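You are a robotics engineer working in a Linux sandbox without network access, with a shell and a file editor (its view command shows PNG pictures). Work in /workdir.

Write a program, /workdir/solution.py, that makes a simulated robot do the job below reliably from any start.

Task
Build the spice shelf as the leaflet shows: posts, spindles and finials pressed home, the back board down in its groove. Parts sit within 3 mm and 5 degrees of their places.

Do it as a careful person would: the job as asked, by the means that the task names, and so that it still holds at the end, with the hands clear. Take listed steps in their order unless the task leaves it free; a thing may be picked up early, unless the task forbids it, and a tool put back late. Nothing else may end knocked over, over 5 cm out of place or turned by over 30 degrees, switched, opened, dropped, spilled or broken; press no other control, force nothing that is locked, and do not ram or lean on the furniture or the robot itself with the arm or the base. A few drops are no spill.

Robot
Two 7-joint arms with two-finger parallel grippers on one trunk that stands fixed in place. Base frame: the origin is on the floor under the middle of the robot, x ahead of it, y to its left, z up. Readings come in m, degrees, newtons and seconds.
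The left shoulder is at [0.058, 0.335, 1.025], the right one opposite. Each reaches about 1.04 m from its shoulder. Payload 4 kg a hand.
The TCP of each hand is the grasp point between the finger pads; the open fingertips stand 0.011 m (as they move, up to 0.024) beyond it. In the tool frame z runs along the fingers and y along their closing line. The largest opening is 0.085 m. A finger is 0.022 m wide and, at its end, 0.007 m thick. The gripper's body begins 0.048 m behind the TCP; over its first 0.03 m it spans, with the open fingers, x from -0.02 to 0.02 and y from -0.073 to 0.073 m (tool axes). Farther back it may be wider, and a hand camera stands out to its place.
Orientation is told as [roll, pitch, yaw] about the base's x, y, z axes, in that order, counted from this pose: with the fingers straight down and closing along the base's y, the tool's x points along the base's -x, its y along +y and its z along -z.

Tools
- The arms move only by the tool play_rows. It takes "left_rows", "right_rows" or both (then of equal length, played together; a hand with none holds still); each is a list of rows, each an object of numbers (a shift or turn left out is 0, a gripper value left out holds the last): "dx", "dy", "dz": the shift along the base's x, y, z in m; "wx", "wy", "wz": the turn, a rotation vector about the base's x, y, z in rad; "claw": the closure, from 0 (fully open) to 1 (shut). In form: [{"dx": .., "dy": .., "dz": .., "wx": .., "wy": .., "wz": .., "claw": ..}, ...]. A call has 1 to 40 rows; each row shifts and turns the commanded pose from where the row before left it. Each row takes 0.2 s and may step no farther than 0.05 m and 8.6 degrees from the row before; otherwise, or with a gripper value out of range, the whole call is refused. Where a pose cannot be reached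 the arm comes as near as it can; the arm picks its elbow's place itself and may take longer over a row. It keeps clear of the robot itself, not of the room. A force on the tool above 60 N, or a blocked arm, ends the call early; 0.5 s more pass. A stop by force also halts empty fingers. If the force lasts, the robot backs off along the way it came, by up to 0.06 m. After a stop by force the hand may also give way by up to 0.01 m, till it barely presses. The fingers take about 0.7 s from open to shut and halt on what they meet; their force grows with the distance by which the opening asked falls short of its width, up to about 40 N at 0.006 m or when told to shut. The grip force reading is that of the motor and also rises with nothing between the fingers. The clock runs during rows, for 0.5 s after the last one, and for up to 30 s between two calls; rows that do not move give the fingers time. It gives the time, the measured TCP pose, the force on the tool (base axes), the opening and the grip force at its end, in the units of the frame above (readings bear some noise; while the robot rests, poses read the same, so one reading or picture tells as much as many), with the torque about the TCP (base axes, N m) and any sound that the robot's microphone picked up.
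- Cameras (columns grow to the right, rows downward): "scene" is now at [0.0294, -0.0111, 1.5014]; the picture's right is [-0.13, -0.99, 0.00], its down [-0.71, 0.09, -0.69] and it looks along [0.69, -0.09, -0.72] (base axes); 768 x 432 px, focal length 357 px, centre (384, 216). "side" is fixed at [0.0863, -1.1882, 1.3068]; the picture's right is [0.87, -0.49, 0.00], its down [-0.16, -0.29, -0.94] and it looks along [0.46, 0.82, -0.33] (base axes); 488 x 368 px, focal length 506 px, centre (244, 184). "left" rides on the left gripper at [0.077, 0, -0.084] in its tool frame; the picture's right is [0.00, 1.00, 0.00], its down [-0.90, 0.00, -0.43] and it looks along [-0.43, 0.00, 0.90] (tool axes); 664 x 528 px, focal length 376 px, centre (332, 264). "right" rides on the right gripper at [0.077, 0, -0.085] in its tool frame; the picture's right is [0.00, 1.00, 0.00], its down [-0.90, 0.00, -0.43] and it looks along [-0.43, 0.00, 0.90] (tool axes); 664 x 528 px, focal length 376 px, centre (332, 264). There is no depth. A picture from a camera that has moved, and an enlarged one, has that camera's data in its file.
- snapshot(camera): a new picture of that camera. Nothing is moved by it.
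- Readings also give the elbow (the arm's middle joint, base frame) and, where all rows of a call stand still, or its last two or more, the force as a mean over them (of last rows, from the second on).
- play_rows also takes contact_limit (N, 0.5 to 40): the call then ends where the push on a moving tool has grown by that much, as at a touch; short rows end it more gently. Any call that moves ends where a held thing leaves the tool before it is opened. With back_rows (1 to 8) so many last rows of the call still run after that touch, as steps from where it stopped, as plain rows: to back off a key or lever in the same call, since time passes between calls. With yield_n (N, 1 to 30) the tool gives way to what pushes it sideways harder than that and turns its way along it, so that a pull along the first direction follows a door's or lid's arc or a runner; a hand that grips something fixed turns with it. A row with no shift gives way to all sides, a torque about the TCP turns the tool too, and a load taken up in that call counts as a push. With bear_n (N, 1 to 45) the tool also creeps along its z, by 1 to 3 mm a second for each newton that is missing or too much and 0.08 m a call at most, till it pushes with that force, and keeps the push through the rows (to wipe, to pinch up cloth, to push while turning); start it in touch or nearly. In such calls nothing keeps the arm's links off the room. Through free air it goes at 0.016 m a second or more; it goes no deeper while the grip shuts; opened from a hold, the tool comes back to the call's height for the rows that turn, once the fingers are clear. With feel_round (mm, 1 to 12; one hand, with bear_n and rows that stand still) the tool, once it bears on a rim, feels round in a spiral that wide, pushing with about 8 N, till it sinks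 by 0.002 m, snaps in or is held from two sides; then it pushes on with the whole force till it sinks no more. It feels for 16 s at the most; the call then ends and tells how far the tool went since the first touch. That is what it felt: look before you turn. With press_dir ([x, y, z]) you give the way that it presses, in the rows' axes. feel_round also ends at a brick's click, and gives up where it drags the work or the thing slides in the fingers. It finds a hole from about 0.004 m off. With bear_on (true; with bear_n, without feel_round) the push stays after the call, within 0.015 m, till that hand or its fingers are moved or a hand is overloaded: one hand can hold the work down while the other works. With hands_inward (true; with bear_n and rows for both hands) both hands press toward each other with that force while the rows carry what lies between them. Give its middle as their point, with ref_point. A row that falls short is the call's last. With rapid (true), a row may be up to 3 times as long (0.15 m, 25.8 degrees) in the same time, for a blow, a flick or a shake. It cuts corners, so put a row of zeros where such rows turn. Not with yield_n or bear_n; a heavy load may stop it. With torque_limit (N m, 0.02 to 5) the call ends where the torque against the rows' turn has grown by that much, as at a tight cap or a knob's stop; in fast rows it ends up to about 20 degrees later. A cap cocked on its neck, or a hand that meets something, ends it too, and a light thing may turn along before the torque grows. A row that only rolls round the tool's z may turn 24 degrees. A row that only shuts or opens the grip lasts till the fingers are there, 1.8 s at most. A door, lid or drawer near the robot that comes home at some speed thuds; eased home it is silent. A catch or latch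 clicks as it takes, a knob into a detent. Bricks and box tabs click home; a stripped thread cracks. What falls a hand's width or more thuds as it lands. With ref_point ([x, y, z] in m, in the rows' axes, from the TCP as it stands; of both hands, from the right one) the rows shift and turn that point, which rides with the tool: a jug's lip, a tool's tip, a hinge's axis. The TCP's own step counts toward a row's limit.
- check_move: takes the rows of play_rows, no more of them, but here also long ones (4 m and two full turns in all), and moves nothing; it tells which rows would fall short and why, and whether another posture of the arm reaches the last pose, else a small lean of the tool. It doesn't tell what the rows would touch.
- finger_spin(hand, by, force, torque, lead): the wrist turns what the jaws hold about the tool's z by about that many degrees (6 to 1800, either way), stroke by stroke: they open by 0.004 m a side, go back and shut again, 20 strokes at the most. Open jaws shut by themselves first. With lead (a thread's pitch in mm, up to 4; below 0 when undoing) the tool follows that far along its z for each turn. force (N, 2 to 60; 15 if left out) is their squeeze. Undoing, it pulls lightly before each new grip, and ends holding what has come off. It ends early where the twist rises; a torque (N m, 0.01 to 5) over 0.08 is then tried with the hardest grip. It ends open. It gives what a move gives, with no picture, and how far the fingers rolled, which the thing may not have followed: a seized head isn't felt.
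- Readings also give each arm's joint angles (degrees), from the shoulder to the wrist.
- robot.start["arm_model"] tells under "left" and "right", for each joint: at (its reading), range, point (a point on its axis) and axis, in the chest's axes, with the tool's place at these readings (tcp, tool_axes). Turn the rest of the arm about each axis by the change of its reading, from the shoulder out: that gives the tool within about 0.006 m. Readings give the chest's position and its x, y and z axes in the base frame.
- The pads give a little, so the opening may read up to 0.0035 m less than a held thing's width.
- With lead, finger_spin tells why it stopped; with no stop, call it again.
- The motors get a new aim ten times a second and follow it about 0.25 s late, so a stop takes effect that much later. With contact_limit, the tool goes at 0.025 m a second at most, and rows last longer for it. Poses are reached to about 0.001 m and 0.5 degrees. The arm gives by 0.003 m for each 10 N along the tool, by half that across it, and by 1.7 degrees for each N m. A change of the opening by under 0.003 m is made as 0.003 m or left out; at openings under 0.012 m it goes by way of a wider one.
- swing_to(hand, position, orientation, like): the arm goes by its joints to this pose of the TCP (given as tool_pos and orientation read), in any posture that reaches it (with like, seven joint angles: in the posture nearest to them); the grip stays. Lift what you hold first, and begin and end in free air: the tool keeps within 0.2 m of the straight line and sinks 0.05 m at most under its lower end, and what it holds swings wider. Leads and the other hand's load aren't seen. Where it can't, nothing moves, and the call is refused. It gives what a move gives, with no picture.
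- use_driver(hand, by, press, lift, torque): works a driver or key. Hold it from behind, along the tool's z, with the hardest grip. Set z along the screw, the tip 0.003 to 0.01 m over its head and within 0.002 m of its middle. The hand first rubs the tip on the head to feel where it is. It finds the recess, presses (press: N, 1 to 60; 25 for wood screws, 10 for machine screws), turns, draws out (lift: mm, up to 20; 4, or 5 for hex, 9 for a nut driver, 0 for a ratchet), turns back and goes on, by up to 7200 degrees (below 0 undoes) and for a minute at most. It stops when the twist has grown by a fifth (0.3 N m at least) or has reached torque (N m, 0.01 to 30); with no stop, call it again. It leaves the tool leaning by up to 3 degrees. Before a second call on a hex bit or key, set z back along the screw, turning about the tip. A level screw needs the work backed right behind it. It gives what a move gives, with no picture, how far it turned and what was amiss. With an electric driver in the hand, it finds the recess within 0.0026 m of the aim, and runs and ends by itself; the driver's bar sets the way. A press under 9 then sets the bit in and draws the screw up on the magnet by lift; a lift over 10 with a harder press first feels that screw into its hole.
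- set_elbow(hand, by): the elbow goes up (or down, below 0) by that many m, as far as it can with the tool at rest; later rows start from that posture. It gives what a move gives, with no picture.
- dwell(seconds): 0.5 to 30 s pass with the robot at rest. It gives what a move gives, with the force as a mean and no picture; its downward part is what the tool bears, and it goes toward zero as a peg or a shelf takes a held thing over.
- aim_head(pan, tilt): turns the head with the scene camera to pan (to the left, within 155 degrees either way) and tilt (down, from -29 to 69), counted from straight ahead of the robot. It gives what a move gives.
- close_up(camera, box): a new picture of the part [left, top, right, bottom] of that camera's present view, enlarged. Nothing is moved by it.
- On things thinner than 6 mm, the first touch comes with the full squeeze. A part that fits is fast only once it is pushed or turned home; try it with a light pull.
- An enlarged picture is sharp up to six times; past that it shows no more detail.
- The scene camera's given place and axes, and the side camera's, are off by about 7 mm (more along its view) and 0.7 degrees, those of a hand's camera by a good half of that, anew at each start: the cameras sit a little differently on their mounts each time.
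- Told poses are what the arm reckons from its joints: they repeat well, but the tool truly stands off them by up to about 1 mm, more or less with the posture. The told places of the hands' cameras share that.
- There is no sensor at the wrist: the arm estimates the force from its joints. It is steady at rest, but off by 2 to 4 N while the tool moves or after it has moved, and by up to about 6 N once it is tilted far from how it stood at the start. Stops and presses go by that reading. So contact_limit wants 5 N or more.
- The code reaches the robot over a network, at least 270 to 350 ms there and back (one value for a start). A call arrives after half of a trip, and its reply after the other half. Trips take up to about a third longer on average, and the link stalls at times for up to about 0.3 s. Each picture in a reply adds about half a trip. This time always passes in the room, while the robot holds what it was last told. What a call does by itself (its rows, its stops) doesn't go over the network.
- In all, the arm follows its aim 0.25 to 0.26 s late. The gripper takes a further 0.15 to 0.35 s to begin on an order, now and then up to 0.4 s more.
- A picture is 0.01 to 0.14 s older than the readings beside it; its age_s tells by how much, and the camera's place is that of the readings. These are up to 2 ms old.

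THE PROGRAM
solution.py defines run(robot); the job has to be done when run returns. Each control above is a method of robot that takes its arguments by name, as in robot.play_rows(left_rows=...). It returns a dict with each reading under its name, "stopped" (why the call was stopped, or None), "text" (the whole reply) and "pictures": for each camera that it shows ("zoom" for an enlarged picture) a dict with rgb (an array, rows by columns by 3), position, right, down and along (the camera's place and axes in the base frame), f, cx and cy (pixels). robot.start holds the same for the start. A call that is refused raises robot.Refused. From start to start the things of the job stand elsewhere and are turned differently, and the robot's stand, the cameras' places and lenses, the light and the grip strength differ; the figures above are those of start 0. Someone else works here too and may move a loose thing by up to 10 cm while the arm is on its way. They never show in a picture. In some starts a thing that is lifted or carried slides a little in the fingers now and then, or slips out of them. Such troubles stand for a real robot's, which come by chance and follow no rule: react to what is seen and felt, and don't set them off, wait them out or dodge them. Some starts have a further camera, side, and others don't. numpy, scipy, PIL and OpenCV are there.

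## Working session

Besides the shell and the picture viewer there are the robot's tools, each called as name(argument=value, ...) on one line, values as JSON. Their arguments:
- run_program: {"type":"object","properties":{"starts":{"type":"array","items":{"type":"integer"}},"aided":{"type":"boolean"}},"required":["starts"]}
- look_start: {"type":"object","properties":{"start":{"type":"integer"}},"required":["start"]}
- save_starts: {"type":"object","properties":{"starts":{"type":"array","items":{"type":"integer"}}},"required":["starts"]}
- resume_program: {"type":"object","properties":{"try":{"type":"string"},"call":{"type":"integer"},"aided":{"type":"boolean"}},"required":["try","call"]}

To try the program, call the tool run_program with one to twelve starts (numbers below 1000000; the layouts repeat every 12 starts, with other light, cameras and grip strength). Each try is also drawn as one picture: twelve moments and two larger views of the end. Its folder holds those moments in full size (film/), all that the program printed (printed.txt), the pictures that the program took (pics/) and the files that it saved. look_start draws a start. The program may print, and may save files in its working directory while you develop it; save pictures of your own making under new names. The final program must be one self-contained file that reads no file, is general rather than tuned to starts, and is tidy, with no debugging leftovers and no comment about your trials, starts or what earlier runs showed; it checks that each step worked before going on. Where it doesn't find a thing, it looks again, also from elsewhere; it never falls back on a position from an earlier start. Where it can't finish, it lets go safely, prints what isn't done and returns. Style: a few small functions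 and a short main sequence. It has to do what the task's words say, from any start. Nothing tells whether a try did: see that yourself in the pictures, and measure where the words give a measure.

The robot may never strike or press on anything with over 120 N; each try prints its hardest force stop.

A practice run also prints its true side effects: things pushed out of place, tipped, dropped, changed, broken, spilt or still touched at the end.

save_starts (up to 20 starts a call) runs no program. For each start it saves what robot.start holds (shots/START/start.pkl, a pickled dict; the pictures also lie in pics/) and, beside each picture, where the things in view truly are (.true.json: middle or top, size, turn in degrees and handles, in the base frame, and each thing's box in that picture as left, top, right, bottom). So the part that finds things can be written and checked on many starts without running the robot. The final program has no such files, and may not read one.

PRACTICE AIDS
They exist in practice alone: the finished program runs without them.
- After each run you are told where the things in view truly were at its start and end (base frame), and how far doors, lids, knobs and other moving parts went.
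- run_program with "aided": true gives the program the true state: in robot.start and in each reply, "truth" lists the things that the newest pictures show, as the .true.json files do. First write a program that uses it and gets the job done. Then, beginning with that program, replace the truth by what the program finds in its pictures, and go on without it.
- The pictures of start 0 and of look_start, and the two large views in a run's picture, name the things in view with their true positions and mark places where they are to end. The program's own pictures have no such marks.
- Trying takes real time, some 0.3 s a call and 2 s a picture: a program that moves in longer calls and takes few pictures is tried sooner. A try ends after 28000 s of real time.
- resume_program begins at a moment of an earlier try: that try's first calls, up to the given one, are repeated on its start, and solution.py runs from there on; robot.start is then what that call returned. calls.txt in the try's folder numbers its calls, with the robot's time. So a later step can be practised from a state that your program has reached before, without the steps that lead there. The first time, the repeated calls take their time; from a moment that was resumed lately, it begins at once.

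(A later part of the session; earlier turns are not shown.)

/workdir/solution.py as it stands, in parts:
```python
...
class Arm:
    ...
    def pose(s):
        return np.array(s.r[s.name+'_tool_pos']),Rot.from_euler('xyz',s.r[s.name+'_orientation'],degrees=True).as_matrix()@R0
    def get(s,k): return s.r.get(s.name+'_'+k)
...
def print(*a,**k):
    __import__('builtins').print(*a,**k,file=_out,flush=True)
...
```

View /tmp/a.png

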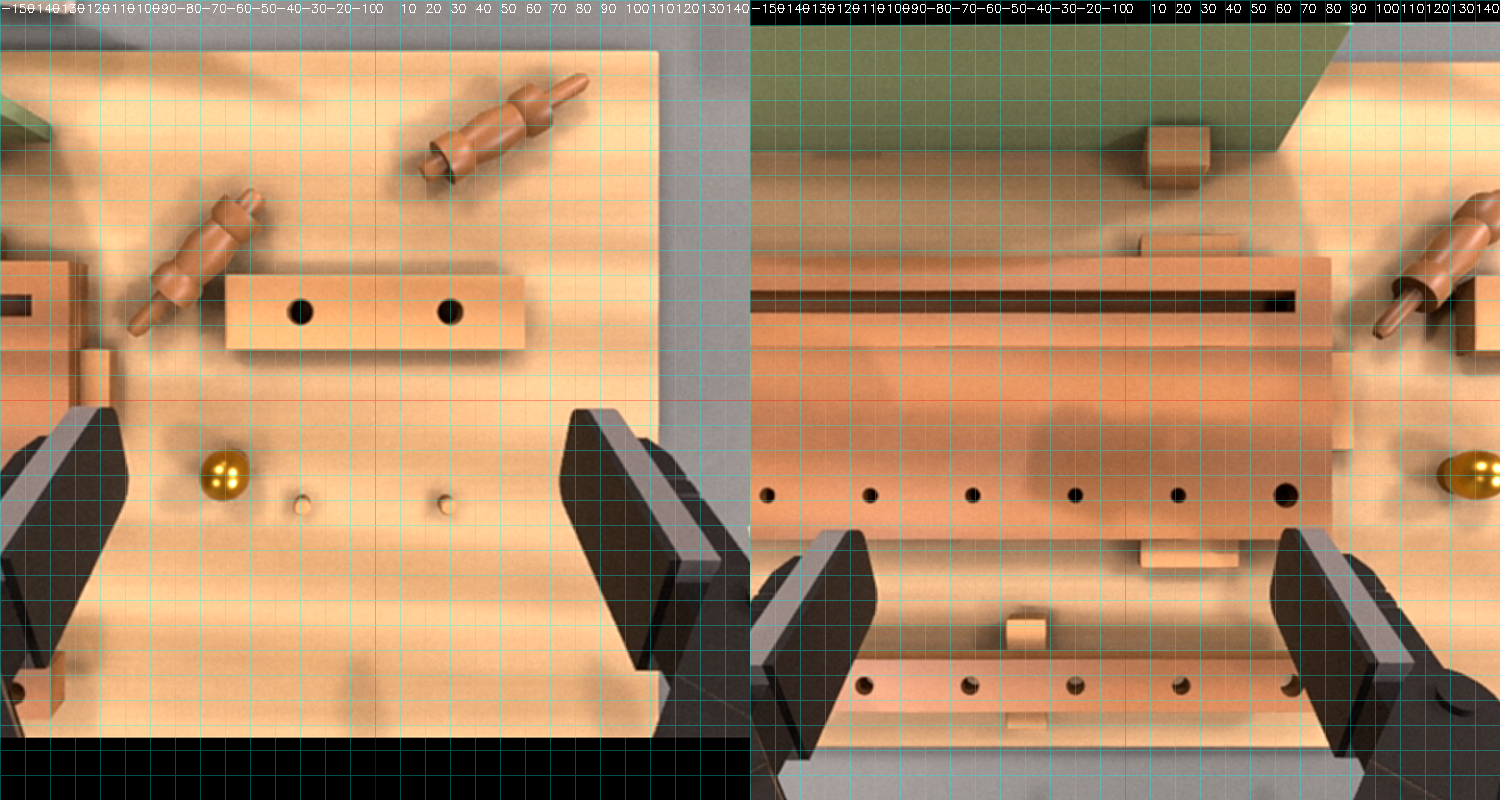

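View /tmp/b.png

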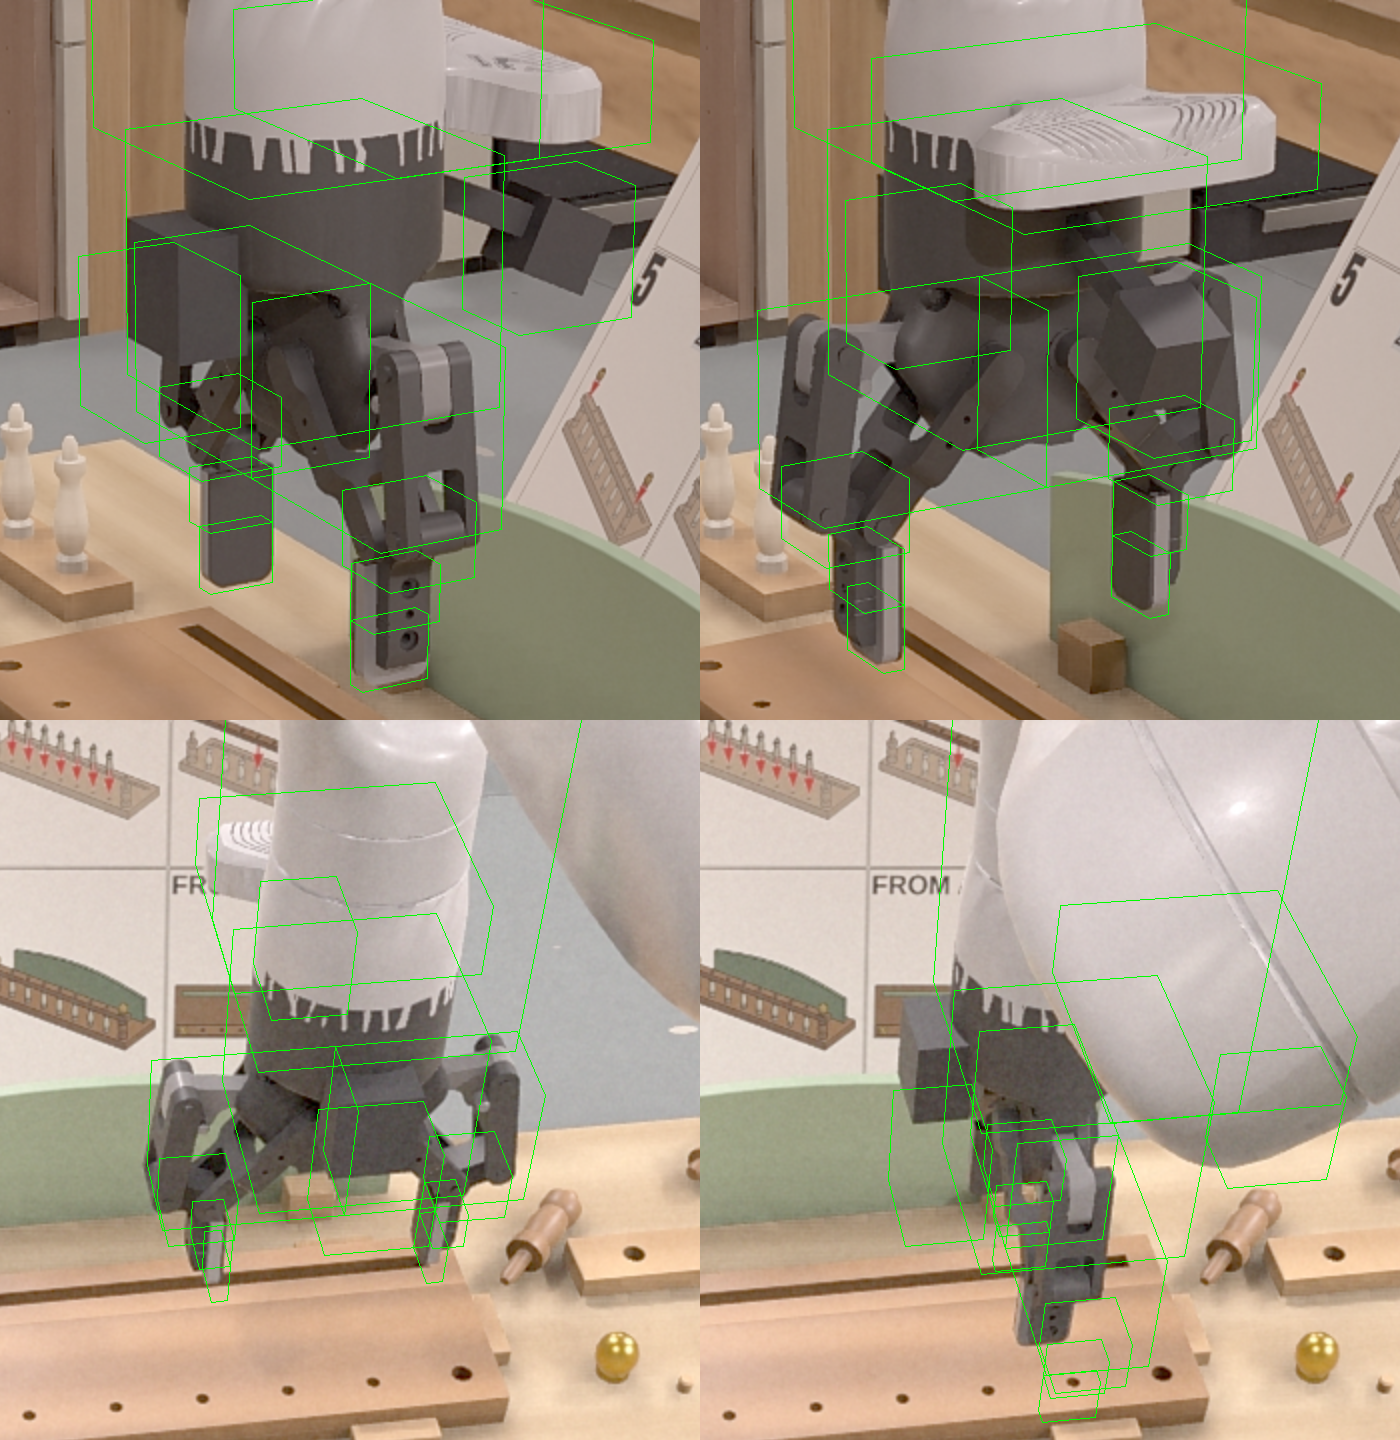

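```bash
mkdir -p /workdir/src; cd /workdir
cat > src/a_base.py <<'EOF'
"""Builds the spice shelf of the leaflet: posts, spindles, rail, finials and back board.

Everything is reckoned in the kit's frame: the origin is the middle of the shelf board's top,
x points from the rail toward the back board, y along the shelf to the left and z up (metres).
"""
import itertools

import cv2
import numpy as np
from scipy.ndimage import gaussian_filter1d
from scipy.optimize import least_squares
from scipy.spatial.transform import Rotation

X, Y, Z = np.eye(3)

# ---------------------------------------------------------------- the kit's dimensions

TRAY, TABLE = -0.018, -0.030
HOLE_Y = np.array([-0.162, -0.12, -0.08, -0.04, 0.0, 0.04, 0.08, 0.12, 0.162])
HOLES = np.array([[-0.038, y, 0.0] for y in HOLE_Y])
HOLE_RADII = np.where(abs(HOLE_Y) > 0.15, 0.005, 0.0032)


# ---------------------------------------------------------------- geometry

def unit(v):
    return v / np.linalg.norm(v, axis=-1, keepdims=True)


def turn(rotvec):
    return Rotation.from_rotvec(rotvec).as_matrix()


def rotvec(R):
    return Rotation.from_matrix(R).as_rotvec()


def frame(R=np.eye(3), p=(0, 0, 0)):
    T = np.eye(4)
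    T[:3, :3], T[:3, 3] = R, p
    return T


def inverse(T):
    return frame(T[:3, :3].T, -T[:3, :3].T @ T[:3, 3])


def apply(T, points):
    return np.asarray(points) @ T[:3, :3].T + T[:3, 3]


def shifted(T, by):
    return frame(T[:3, :3], T[:3, 3] + by)


def heading(degrees):
    return np.array([np.cos(np.radians(degrees)), np.sin(np.radians(degrees)), 0.0])


def leaning(azimuth, tilt, roll=0.0):
    """Tool axes with the fingers leaning toward azimuth; at roll 0 the camera is on top."""
    a, t, r = np.radians([azimuth, tilt, roll])
    return turn(a * Z) @ turn(-t * Y) @ np.diag([1.0, -1, -1]) @ turn(r * Z)


class View:
    """A picture with its camera's pose (right, down, along, position)."""

    def __init__(self, picture, correct=lambda T: T):
        axes = np.stack([picture["right"], picture["down"], picture["along"]], 1)
        self.told = frame(Rotation.from_matrix(axes).as_matrix(), picture["position"])
        self.pose = correct(self.told)
        self.f, self.centre = picture["f"], np.array([picture["cx"], picture["cy"]])
        self.rgb = np.asarray(picture["rgb"], np.float32)
        self.size = np.array(self.rgb.shape[1::-1])

    @property
    def eye(self):
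        return self.pose[:3, 3]

    def project(self, points, pose=None):
        q = apply(inverse(self.pose if pose is None else pose), points)
        return self.centre + self.f * q[..., :2] / np.maximum(q[..., 2:], 1e-3)

    def shows(self, points, border=3):
        uv = self.project(points)
        return ((uv > border) & (uv < self.size - border)).all(-1)

    def sample(self, uv, image=None):
        uv = np.asarray(uv, np.float32) - 0.5
        return cv2.remap(self.rgb if image is None else image, uv[..., 0], uv[..., 1],
                         cv2.INTER_LINEAR, borderMode=cv2.BORDER_REPLICATE)


def grid(low, high, z, step):
    xs, ys = (np.arange(a, b, step) for a, b in zip(low, high))
    return np.stack(np.broadcast_arrays(xs[:, None], ys[None], z), -1)


def tints(rgb):
    """Brightness, redness and yellowness on a log scale: light and colour cast only shift them."""
    r, g, b = np.moveaxis(np.log(rgb + 6.0), -1, 0)
    return np.stack([(r + g) / 2, r - g, g - b], -1).astype(np.float32)

EOF
cat > t_loc.py <<'EOF'
exec(open('src/a_base.py').read())
import pickle,json,os,time
np.set_printoptions(precision=3,suppress=True,linewidth=150)
outs=[]
for i in sorted(map(int,os.listdir('shots')))[:12]:
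    s=pickle.load(open(f'shots/{i}/start.pkl','rb'))
    th=json.load(open(f'shots/{i}/pics/000_scene.true.json'))['things'][0]
    yaw=th['yaw']+90;K=frame(turn(np.radians(yaw)*Z),np.array(th['centre'])+heading(yaw)*.11)
    v=View(s['pictures']['scene'],lambda T:inverse(K)@T)
    g=grid((-.22,-.5),(.3,.5),0,.002)
    im=v.sample(v.project(g))[::-1,::-1]
    outs.append(im)
    t=tints(v.rgb)
    print(i,*[np.median(v.sample(v.project(grid(a,b,z,.004)),t).reshape(-1,3),0) for a,b,z in (((-.03,-.15),(.02,.15),0),((-.13,.2),(-.08,.4),TRAY),((-.21,-.3),(-.17,.3),TABLE),((.1,-.1),(.11,.1),.03))])
cv2.imwrite('/tmp/a.png',np.vstack([np.hstack(outs[k:k+3]) for k in range(0,12,3)])[...,::-1])
EOF
python3 t_loc.py
```

```text
0 [5.233 0.343 0.267] [5.46  0.199 0.282] [5.048 0.012 0.006] [ 4.786 -0.032  0.323]
1 [4.963 0.261 0.172] [5.152 0.177 0.217] [ 4.742 -0.03  -0.051] [ 4.46  -0.083  0.281]
2 [5.057 0.32  0.317] [5.12  0.223 0.311] [4.822 0.013 0.036] [ 4.683 -0.045  0.361]
3 [4.801 0.315 0.178] [5.114 0.244 0.301] [4.572 0.032 0.015] [ 4.373 -0.03   0.35 ]
4 [5.012 0.321 0.246] [5.101 0.254 0.331] [4.673 0.052 0.055] [ 4.386 -0.006  0.386]
5 [4.765 0.398 0.315] [5.13  0.268 0.339] [4.636 0.072 0.064] [4.258 0.035 0.42 ]
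6 [5.039 0.262 0.201] [5.125 0.23  0.311] [4.756 0.017 0.036] [ 4.444 -0.026  0.362]
7 [4.833 0.373 0.299] [5.103 0.237 0.309] [4.593 0.045 0.043] [4.199 0.024 0.412]
8 [5.017 0.356 0.269] [5.368 0.251 0.299] [4.841 0.045 0.022] [ 4.662 -0.021  0.331]
9 [4.862 0.331 0.222] [5.103 0.216 0.266] [ 4.653  0.002 -0.016] [ 4.475 -0.044  0.316]
10 [4.865 0.393 0.287] [5.13  0.267 0.318] [4.701 0.055 0.024] [4.485 0.008 0.351]
11 [4.937 0.344 0.278] [5.126 0.249 0.336] [4.63  0.055 0.061] [ 4.459 -0.008  0.396][ WARN:0@0.461] global loadsave.cpp:1063 imwrite_ Unsupported depth image for selected encoder is fallbacked to CV_8U.
```

View /tmp/a.png

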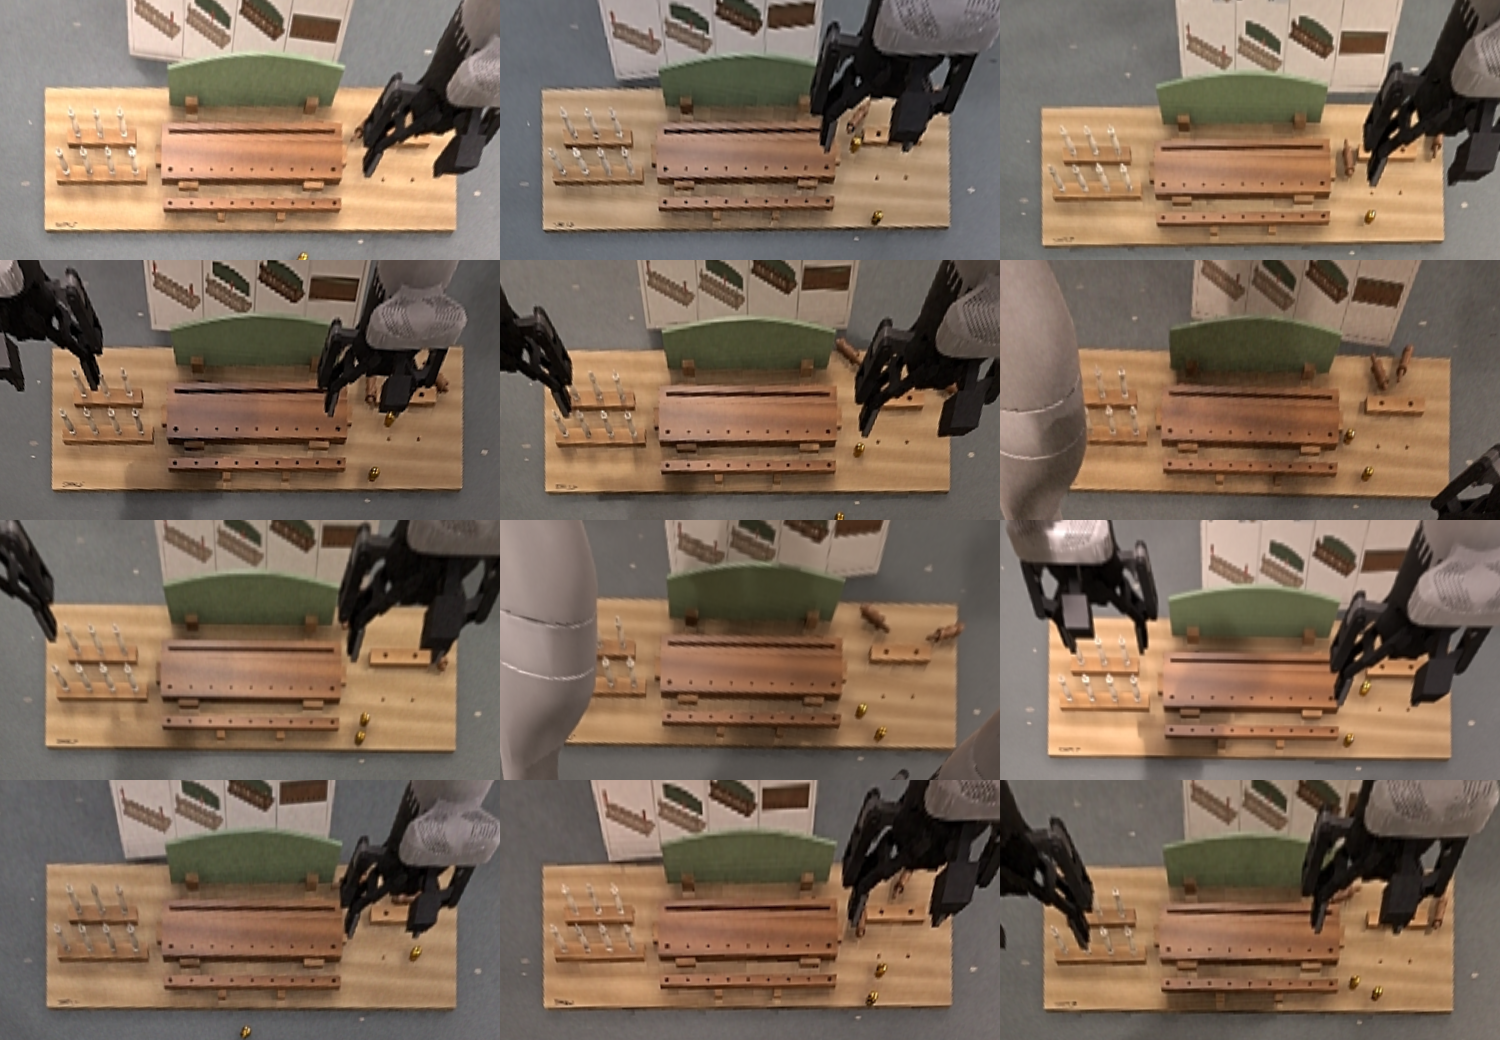

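```bash
cd /workdir; cat > src/b_kit.py <<'EOF'

# ---------------------------------------------------------------- finding the kit

def kit_template(points):
    """Redness and yellowness of the kit at points of its plane, seen from the robot's side."""
    x, y = points[..., 0], abs(points[..., 1])
    tint = np.zeros(x.shape + (2,), np.float32)
    tint[(abs(x + 0.015) < 0.143) & (y < 0.412)] = 0.21, 0.29
    tint[(abs(x + 0.007) < 0.062) & (y < 0.18)] = 0.31, 0.23
    tint[(abs(x + 0.11) < 0.014) & (y < 0.176)] = 0.31, 0.23
    tint[(x > 0.095) & (x < 0.19 - 1.2 * y ** 2) & (y < 0.17)] = -0.05, 0.33
    return tint


def match_kit(view, height):
    """The kit's pose that fits a head picture (base frame) best, and how well it fits."""
    step, best = 0.005, (-1.0, None)
    floor = grid((-0.4, -1.4), (1.5, 1.4), height, step)
    seen = view.sample(view.project(floor), tints(view.rgb))[..., 1:].copy()
    seen[~view.shows(floor)] = 0
    around = grid((-0.52, -0.52), (0.52, 0.52), 0, step)
    for yaw in np.radians(np.arange(-90, 91, 3)):
        points = around @ turn(yaw * Z)
        mask = ((abs(points[..., 0]) < 0.2) & (abs(points[..., 1]) < 0.47)).astype(np.float32)
        model = kit_template(points)
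        model = (model - model[mask > 0].mean(0)) * mask[..., None]
        sums = [cv2.matchTemplate(c, mask, cv2.TM_CCORR)
                for c in (seen[..., 0], seen[..., 1], (seen ** 2).sum(-1))]
        spread = sums[2] - (sums[0] ** 2 + sums[1] ** 2) / mask.sum()
        score = cv2.matchTemplate(seen, model, cv2.TM_CCORR) / np.sqrt(
            (model ** 2).sum() * np.maximum(spread, 0.005 * mask.sum()))
        i, j = np.unravel_index(score.argmax(), score.shape)
        if score[i, j] > best[0]:
            best = score[i, j], frame(turn(yaw * Z), floor[i, j] + (0.52, 0.52, 0))
    return best


def find_rim(view, centre, radius, search):
    """The middle of the dark round hole nearest to centre, in its plane; None if it is hidden."""
    step = radius / 12
    points = centre + grid(*np.outer([-1, 1], [search + 1.6 * radius] * 2), 0, step)
    if not view.shows(centre, border=12):
        return None
    red = np.ascontiguousarray(view.rgb[..., 0])
    apart = np.hypot(*np.mgrid[-18:19, -18:19]) / 12
    inner, outer = (apart < 1) & (apart > 0.4), (apart > 1) & (apart < 1.5)
    kernel = (outer / outer.sum() - inner / inner.sum()).astype(np.float32)
    contrast = cv2.matchTemplate(np.log(view.sample(view.project(points), red) + 8), kernel, cv2.TM_CCORR)
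    i, j = np.unravel_index(contrast.argmax(), contrast.shape)
    if contrast[i, j] < 0.2:
        return None
    centre = points[i + 18, j + 18]
    rays = np.array([heading(a) for a in range(0, 360, 8)])
    basis = np.c_[rays[:, :2], np.ones(len(rays))]
    radii = radius + np.linspace(-0.0013, 0.0013, 53)
    for _ in range(2):
        lines = view.sample(view.project(centre + rays[:, None] * radii[:, None]), red)
        rise = np.maximum(gaussian_filter1d(lines, 2, order=1), 0) ** 4 + 1e-9
        edge = rise @ radii / rise.sum(1)
        fit = least_squares(lambda c: basis @ c - edge * 1e3, [0, 0, radius * 1e3], loss="cauchy", f_scale=0.1)
        centre = centre + np.r_[fit.x[:2], 0] / 1e3
    round_enough = np.percentile(abs(fit.fun), 80) < 0.2 and abs(fit.x[2] / 1e3 - radius) < 0.0007
    return centre if round_enough else None


def find_holes(view, holes=HOLES, radii=HOLE_RADII, search=0.004):
    """Pairs of (where a hole is in the model, where the picture shows it)."""
    found = [(hole, find_rim(view, hole, radius, search)) for hole, radius in zip(holes, radii)]
    return [pair for pair in found if pair[1] is not None]

EOF
cat > t_loc.py <<'EOF'
exec(open('src/a_base.py').read()+open('src/b_kit.py').read())
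import pickle,json,os,time
np.set_printoptions(precision=3,suppress=True,linewidth=150)
for i in sorted(map(int,os.listdir('shots'))):
    s=pickle.load(open(f'shots/{i}/start.pkl','rb'))
    th=json.load(open(f'shots/{i}/pics/000_scene.true.json'))['things'][0]
    yaw=th['yaw']+90;K=frame(turn(np.radians(yaw)*Z),np.array(th['centre'])+heading(yaw)*.11)
    t=time.time()
    sc,T=match_kit(View(s['pictures']['scene']),.77)
    E=inverse(K)@T
    print(i,round(sc,2),E[:3,3],np.degrees(rotvec(E[:3,:3])[2]).round(1),round(time.time()-t,1), [round(float(match_kit(View(s['pictures']['scene']),z)[0]),2) for z in (.7,.84)] if i<3 else '')
EOF
python3 t_loc.py
```

```text
0 0.8 [-0.01 -0.    0.  ] 0.0 1.4 [0.67, 0.71]
1 0.74 [-0.005  0.005  0.   ] 0.0 1.3 [0.63, 0.64]
2 0.78 [-0.035  0.01   0.   ] 0.0 1.4 [0.67, 0.67]
3 0.7 [-0.005 -0.015  0.   ] 0.0 1.4 
4 0.69 [-0.01 -0.    0.  ] 0.0 1.4 
5 0.73 [-0.015  0.003  0.   ] 0.0 1.4 
6 0.79 [-0.005 -0.005  0.   ] 0.0 1.4 
7 0.72 [ 0.002 -0.008  0.   ] 0.0 1.3 
8 0.76 [-0.025 -0.005  0.   ] 0.0 1.3 
9 0.8 [-0.005 -0.005  0.   ] 0.0 1.4 
10 0.7 [0.    0.005 0.   ] 0.0 1.4 
11 0.68 [-0.01 -0.    0.  ] 0.0 1.4 
12 0.73 [0.005 0.015 0.   ] 0.0 1.4 
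13 0.75 [-0.01 -0.    0.  ] 0.0 1.3 
17 0.81 [-0.016  0.002  0.   ] 0.0 1.3 
19 0.73 [-0.012  0.006  0.   ] 0.0 1.3 
24 0.68 [-0.015 -0.005  0.   ] 0.0 1.4 
29 0.78 [-0.015 -0.004  0.   ] 0.0 1.4 
100 0.67 [-0.015 -0.005  0.   ] 0.0 1.4 
101 0.76 [-0.022  0.003  0.   ] 0.0 1.3 
1000 0.79 [-0.025 -0.015  0.   ] 0.0 1.3 
1001 0.67 [-0.012 -0.001  0.   ] 0.0 1.4 
54321 0.73 [-0.005 -0.01   0.   ] 0.0 1.4 
999999 0.75 [ 0.015 -0.     0.   ] 0.0 1.4 
```

```bash
cd /workdir; cat >> src/b_kit.py <<'EOF'

def match_holes(view):
    """The shift and turn that lay the model's two rows of holes onto those in a hand picture."""
    red = np.log(view.rgb[..., 0] + 8)
    radius = view.f * 0.003 / view.eye[2]
    spots = cv2.GaussianBlur(red, (0, 0), 1.6 * radius) - cv2.GaussianBlur(red, (0, 0), 0.7 * radius)
    spots = cv2.dilate(np.clip(spots, 0, 0.25), np.ones((5, 5), np.uint8))
    holes = np.r_[HOLES, HOLES + (-0.072, 0, 0.006)]
    best = -1.0, None
    for yaw, height in itertools.product(np.radians(np.arange(-4, 4.1, 0.5)), np.arange(-0.03, 0.031, 0.005)):
        shifts = grid((-0.06, -0.036), (0.06, 0.036), height, 0.002).reshape(-1, 1, 3)
        points = holes @ turn(yaw * Z).T + shifts
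        score = (view.sample(view.project(points), spots) * view.shows(points)).sum(1)
        if score.max() > best[0]:
            best = score.max(), frame(turn(yaw * Z), shifts[score.argmax(), 0])
    return best[1]

EOF
cat > src/d_arm.py <<'EOF'

# ---------------------------------------------------------------- one arm

UPPER_ARM, FOREARM, WRIST_TO_TCP = 0.4208, 0.3143, 0.3095
OPEN = 0.085
CAMERA = frame(np.array([[0, -0.9029, -0.43], [1, 0, 0], [0, -0.43, 0.9029]]), (0.077, 0, -0.0845))
TOOL_DOWN = np.diag([-1.0, 1, -1])


def wrapped(angle):
    return (angle + np.pi) % (2 * np.pi) - np.pi


class Arm:
    """Moves one arm and takes its pictures, all in the kit's frame."""

    def __init__(self, robot, side):
        self.robot, self.side = robot, side
        self.sign = 1 if side == "left" else -1
        self.reading = robot.start
        self.kit = np.eye(4)
        self.mount = np.eye(4)
        self.sightings = []
        self.base_shoulder = np.add(robot.start["chest position"], robot.start["arm_model"][side]["point"][1])
        self.base_aim = self.base_pose

    def read(self, name):
        return np.array(self.reading[f"{self.side}_{name}"])

    @property
    def base_pose(self):
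        R = Rotation.from_euler("xyz", self.read("orientation"), degrees=True).as_matrix()
        return frame(R @ TOOL_DOWN, self.read("tool_pos"))

    @property
    def pose(self):
        return inverse(self.kit) @ self.base_pose

    @property
    def aim(self):
        """The commanded pose, which the measured one follows to about a millimetre."""
        return inverse(self.kit) @ self.base_aim

    @property
    def shoulder(self):
        return apply(inverse(self.kit), self.base_shoulder)

    @property
    def force(self):
        return self.read("ft_force") @ self.kit[:3, :3]

    @property
    def width(self):
        return float(self.read("grip_width"))

    def strain(self, poses):
        """How awkward each pose is for the arm; infinite where it is out of reach."""
        x, z = poses[..., :3, 0], poses[..., :3, 2]
        reach = poses[..., :3, 3] - WRIST_TO_TCP * z - self.shoulder
        far = np.linalg.norm(reach, axis=-1)
        ahead = reach / far[..., None]
        across = unit(np.cross(Z, ahead))
        bend = np.clip((far ** 2 + FOREARM ** 2 - UPPER_ARM ** 2) / (2 * far * FOREARM), -1, 1)[..., None]
        forearm = ahead * bend - np.cross(ahead, across) * np.sqrt(1 - bend ** 2)
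        pitch = (forearm * z).sum(-1)
        neutral = -across + ((across * z).sum(-1) / (1.001 + pitch))[..., None] * (forearm + z)
        roll = abs(np.degrees(np.arctan2((x * neutral).sum(-1), (poses[..., :3, 1] * neutral).sum(-1))))
        cost = (np.maximum(far - 0.69, 0) / 0.03) ** 2 + (np.maximum(0.42 - far, 0) / 0.1) ** 2 + (roll / 130) ** 4
        return np.where((far < 0.727) & (far > 0.3) & (pitch > -0.25) & (roll < 150), cost, np.inf)

    def roll_of(self, T):
        """The tool's lean and its turn from the camera pointing away from the shoulder."""
        axis = np.cross(-Z, T[:3, 2])
        lean = axis * np.arccos(np.clip(-T[2, 2], -1, 1)) / max(np.linalg.norm(axis), 1e-9)
        camera, out = turn(-lean) @ T[:3, 0], T[:3, 3] - self.shoulder
        return lean, wrapped(np.arctan2(camera[1], camera[0]) - np.arctan2(out[1], out[0]))

    def line(self, start, end, speed=0.15):
        """Poses 0.2 s apart from start to end; the wrist never rolls past its stop."""
        (lean0, roll0), (lean1, roll1) = self.roll_of(start), self.roll_of(end)
        if np.linalg.norm(rotvec(start[:3, :3].T @ end[:3, :3])) < 0.6:
            roll1 = roll0 + wrapped(roll1 - roll0)
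        shift = end[:3, 3] - start[:3, 3]
        outs = [T[:3, 3] - self.shoulder for T in (start, end)]
        yaw0, yaw1 = (np.arctan2(out[1], out[0]) for out in outs)
        yaw0, yaw1 = yaw0 + roll0, yaw0 + wrapped(yaw1 - yaw0) + roll1
        angle = np.linalg.norm(lean1 - lean0) + abs(yaw1 - yaw0)
        steps = int(np.ceil(max(np.linalg.norm(shift) / (0.2 * speed), angle / 0.13, 1e-6)))
        return [frame(turn(lean0 + s * (lean1 - lean0)) @ leaning(np.degrees(yaw0 + s * (yaw1 - yaw0)), 0),
                      start[:3, 3] + s * shift) for s in np.arange(1, steps + 1) / steps]

    def rows(self, poses):
        path = [self.base_aim] + [self.kit @ T for T in poses]
        steps = (np.r_[b[:3, 3] - a[:3, 3], rotvec(b[:3, :3] @ a[:3, :3].T)] for a, b in zip(path, path[1:]))
        return [dict(zip(("dx", "dy", "dz", "wx", "wy", "wz"), map(float, step))) for step in steps]

    def play(self, poses, **options):
        """Follows the poses; False if the robot stopped on the way."""
        for first in range(0, len(poses), 40):
            part = poses[first:first + 40]
            self.reading = self.robot.play_rows(**{f"{self.side}_rows": self.rows(part)}, **options)
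            self.base_aim = self.kit @ part[-1]
            if self.reading["stopped"]:
                self.base_aim = self.base_pose
                return False
        return True

    def move(self, *targets, speed=0.15, **options):
        poses = [self.aim]
        for target in targets:
            poses += self.line(poses[-1], target, speed)
        return self.play(poses[1:] + poses[-1:] * 2, **options)

    def grip(self, width):
        rows = [{"claw": float(np.clip(1 - width / OPEN, 0, 1))}]
        self.reading = self.robot.play_rows(**{f"{self.side}_rows": rows})

    def swing(self, target):
        """Goes to a pose in free air by the joints, and ends with the elbow up."""
        T = self.kit @ target
        out = T[:3, 3] - self.base_shoulder
        like = [-self.sign * float(np.degrees(np.arctan2(out[1], out[0]))), 20, 0, 85, 0, 75, 0]
        angles = Rotation.from_matrix(T[:3, :3] @ TOOL_DOWN).as_euler("xyz", degrees=True)
        self.reading = self.robot.swing_to(hand=self.side, position=T[:3, 3].tolist(),
                                           orientation=angles.tolist(), like=like)
        self.base_aim = self.base_pose

    def camera_pose(self, told):
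        """The hand camera's pose, from the tool's place and the camera's finer told axes."""
        R = told[:3, :3]
        return frame(R, self.read("tool_pos") + R @ CAMERA[:3, :3].T @ CAMERA[:3, 3])

    def look(self, at=None, zoom=3.0):
        """A picture of the hand camera, enlarged round a point if one is given."""
        if at is None:
            picture = self.robot.snapshot(camera=self.side)["pictures"][self.side]
        else:
            lens = self.robot.start["pictures"][self.side]
            q = apply(inverse(self.pose @ CAMERA @ self.mount), at)
            size = np.array(lens["rgb"].shape[1::-1])
            half = size / (2 * zoom)
            middle = np.clip((lens["cx"], lens["cy"]) + lens["f"] * q[:2] / q[2], half, size - half)
            box = np.r_[middle - half, middle + half].tolist()
            picture = self.robot.close_up(camera=self.side, box=box)["pictures"]["zoom"]
        view = View(picture)
        view.told = self.camera_pose(view.told)
        view.pose = inverse(self.kit) @ view.told @ self.mount
        return view

    def calibrate(self, view):
        """Adds a picture's holes, and fits the kit's pose and the camera's mount to all so far."""
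        found = find_holes(view)
        if len(found) < 3:
            return False
        model, seen = np.array(found).transpose(1, 0, 2)
        self.sightings.append((view, model, view.project(seen)))

        def poses(v):
            return self.kit @ frame(turn(v[3] * Z), v[:3]), frame(turn(v[7:]), v[4:7])

        def misses(v):
            kit, mount = poses(v)
            pixels = [w.project(m, inverse(kit) @ w.told @ mount) - uv for w, m, uv in self.sightings]
            return np.r_[np.concatenate(pixels).ravel() / 0.4, v[4:7] / 0.003, v[7:] / 0.005]

        fit = least_squares(misses, np.zeros(10), x_scale=1e-3, loss="soft_l1")
        self.kit, self.mount = poses(fit.x)
        self.fit = fit
        return True

EOF
cat > src/dev.py <<'EOF'

import sys, os, pickle, time
np.set_printoptions(precision=4,suppress=True,linewidth=170)
_out=open('log.txt','w') if 'runs' in os.getcwd() else sys.stdout
def print(*a,**k):
    __import__('builtins').print(*a,**k,file=_out,flush=True)
def mm(v): return np.round(np.array(v)*1000,1)
def show(a,tag=''):
    r=a.reading
    extra=[l for l in r['text'].split('\n') if not l.startswith(('left_','right_','chest','head','clock','left joints','right joints'))]
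    print(tag,'t',r['clock'],'p',mm(a.pose[:3,3]),'off',mm(a.pose[:3,3]-a.aim[:3,3]),np.degrees(rotvec(a.pose[:3,:3]@a.aim[:3,:3].T)).round(1),'F',a.force.round(1),'w',round(a.width*1000,1),a.read('grasp_force'),'q',a.read('joint angles').round().astype(int),*extra)
def truth(r,*names):
    for t in r.get('truth',[]):
        if any(n in t['name'] for n in names): print('   T',t['name'],t['centre'],t['yaw'],t['tilt'],t['foot_top_z'])
def sight(point,R,distance):
    T=frame(R)@CAMERA
    return frame(R,point-T[:3,3]-T[:3,2]*distance)
def setup(robot,side,kit):
    a=Arm(robot,side);a.kit=kit
    out=-a.shoulder;az=np.degrees(np.arctan2(out[1],out[0]))
    p=a.shoulder+heading(az+25*a.sign)*.38;p[2]=.28
    a.park=frame(leaning(az+25*a.sign,0),p)
    a.swing(a.park);show(a,'park')
    return a
def calib(a):
    P=np.array([-.05,a.sign*.02,0]);out=P-a.shoulder;az=np.degrees(np.arctan2(out[1],out[0]))
    a.move(sight(P,leaning(az,22),.27));v=a.look()
    a.kit=a.kit@match_holes(v);v.pose=inverse(a.kit)@v.told
    print(a.calibrate(v),len(a.sightings[-1][1]),a.kit[:3,3])
    for roll in (80,-80,0):
        P=np.array([-.038,a.sign*.07,0])
        a.move(sight(P,leaning(az,15,roll),.2 if roll else .17));show(a,'cal')
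        print(a.calibrate(a.look()),len(a.sightings[-1][1]),a.kit[:3,3],np.degrees(rotvec(a.kit[:3,:3])),mm(a.mount[:3,3]),np.degrees(rotvec(a.mount[:3,:3])),np.sqrt(np.mean(a.fit.fun**2))*.4)
EOF
cat > exp3.py <<'EOF'
def run(robot):
    sc,kit=match_kit(View(robot.start['pictures']['scene']),.77)
    r=setup(robot,'right',kit);a=setup(robot,'left',kit)
    calib(a)
    pickle.dump((a.kit,a.mount),open('left.pkl','wb'))
    views=[]
    for n,(sy,hy,tilt,dx) in enumerate(((.232,.12,0,0),(.278,.08,15,0),(.324,.04,20,.002))):
        S=np.array([-.04,sy,0]);H=np.array([-.038+dx,hy,0])
        az=lambda P:np.degrees(np.arctan2(*(P-a.shoulder)[1::-1]))
        R=leaning(az(S),tilt);G=frame(R,S+Z*.046)
        a.move(shifted(G,Z*.05));a.grip(.03);views.append(('pre',a.pose,a.look(S+Z*.03)))
        a.move(G,speed=.05);show(a,'at');views.append(('at',a.pose,a.look(S+Z*.03)))
        a.grip(0);show(a,'shut');views.append(('shut',a.pose,a.look(S+Z*.03)))
        a.move(shifted(G,Z*.003),speed=.02);show(a,'up3')
        a.move(shifted(G,Z*.07),speed=.05);show(a,'up');views.append(('up',a.pose,a.look(S+Z*.09)));truth(robot.snapshot(camera='scene'),'spindle')
        P=frame(leaning(az(H),tilt),H+Z*.052)
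        a.move(shifted(P,Z*.07),shifted(P,Z*.014));show(a,'over');views.append(('over',a.pose,a.look(H+Z*.02)))
        for dz in (.011,.008,.005,.002,0,-.002,-.004,-.006,-.008):
            a.move(shifted(P,Z*dz),speed=.01);show(a,'down %s'%dz)
        views.append(('in',a.pose,a.look(H+Z*.02)))
        a.move(shifted(P,Z*0),speed=.01);show(a,'back')
        if n==0:
            a.move(shifted(P,Z*.002),speed=.01);show(a,'pull')
        a.grip(.03);show(a,'open')
        a.move(shifted(P,Z*.06));views.append(('after',a.pose,a.look(H+Z*.02)));truth(robot.snapshot(camera='scene'),'spindle')
    a.move(a.park)
    pickle.dump(views,open('views.pkl','wb')) if False else pickle.dump([(t,p,v.__dict__) for t,p,v in views],open('views.pkl','wb'))
EOF
cat > build.sh <<'EOF'
#!/bin/bash
cd /workdir; cat src/[a-z]_*.py src/dev.py "$@" > solution.py; python3 -m py_compile solution.py
EOF
cat > last.sh <<'EOF'
#!/bin/bash
ls -d /workdir/runs/* | sort -t/ -k4 -n | tail -${1:-1}
EOF
chmod +x build.sh last.sh; ./build.sh exp3.py
```

```text
(no output)
```

run_program(starts=[0], aided=true)

```text
start 0: the program ran to its end; ended at 156 s after 96 calls; force stops 0; side effects: none; picture: runs/007_start0/film.png
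truly, at the start (base frame, m): gallery rail middle [0.605, -0.13, 0.77], turned -90.0 degrees; arched back board middle [0.825, -0.13, 0.796], turned -90.0 degrees; turned spindle middle [0.675, 0.24, 0.786], turned -90.0 degrees; turned spindle middle [0.675, 0.194, 0.786], turned -90.0 degrees; turned spindle middle [0.675, 0.148, 0.786], turned -90.0 degrees; turned spindle middle [0.675, 0.102, 0.786], turned -90.0 degrees; turned spindle middle [0.75, 0.217, 0.786], turned -90.0 degrees; turned spindle middle [0.75, 0.171, 0.786], turned -90.0 degrees; turned spindle middle [0.75, 0.125, 0.786], turned -90.0 degrees; corner post middle [0.77, -0.358, 0.762], turned 177.0 degrees; brass finial middle [0.685, -0.37, 0.763], turned -143.0 degrees; corner post middle [0.825, -0.482, 0.762], turned -111.0 degrees; brass finial middle [0.511, -0.237, 0.75], turned 35.0 degrees; lettered mug middle [0.44, 0.895, 0.978], turned -38.0 degrees; water bottle middle [0.581, 0.914, 1.046], turned 20.0 degrees; water bottle cap middle [0.581, 0.914, 1.168], turned 20.0 degrees
truly, at the end (base frame, m): gallery rail middle [0.605, -0.13, 0.77], turned -90.0 degrees; arched back board middle [0.825, -0.13, 0.796], turned -90.0 degrees; turned spindle middle [0.675, 0.24, 0.786], turned -90.0 degrees; turned spindle middle [0.644, -0.084, 0.768], turned -137.0 degrees; turned spindle middle [0.678, -0.049, 0.794], turned -107.0 degrees; turned spindle middle [0.678, -0.01, 0.793], turned -102.0 degrees; turned spindle middle [0.75, 0.217, 0.786], turned -90.0 degrees; turned spindle middle [0.75, 0.171, 0.786], turned -90.0 degrees; turned spindle middle [0.75, 0.125, 0.786], turned -90.0 degrees; corner post middle [0.768, -0.36, 0.762], turned -132.0 degrees; brass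 finial middle [0.685, -0.37, 0.763], turned -143.0 degrees; corner post middle [0.816, -0.487, 0.762], turned -150.0 degrees; brass finial middle [0.511, -0.237, 0.75], turned 35.0 degrees
```

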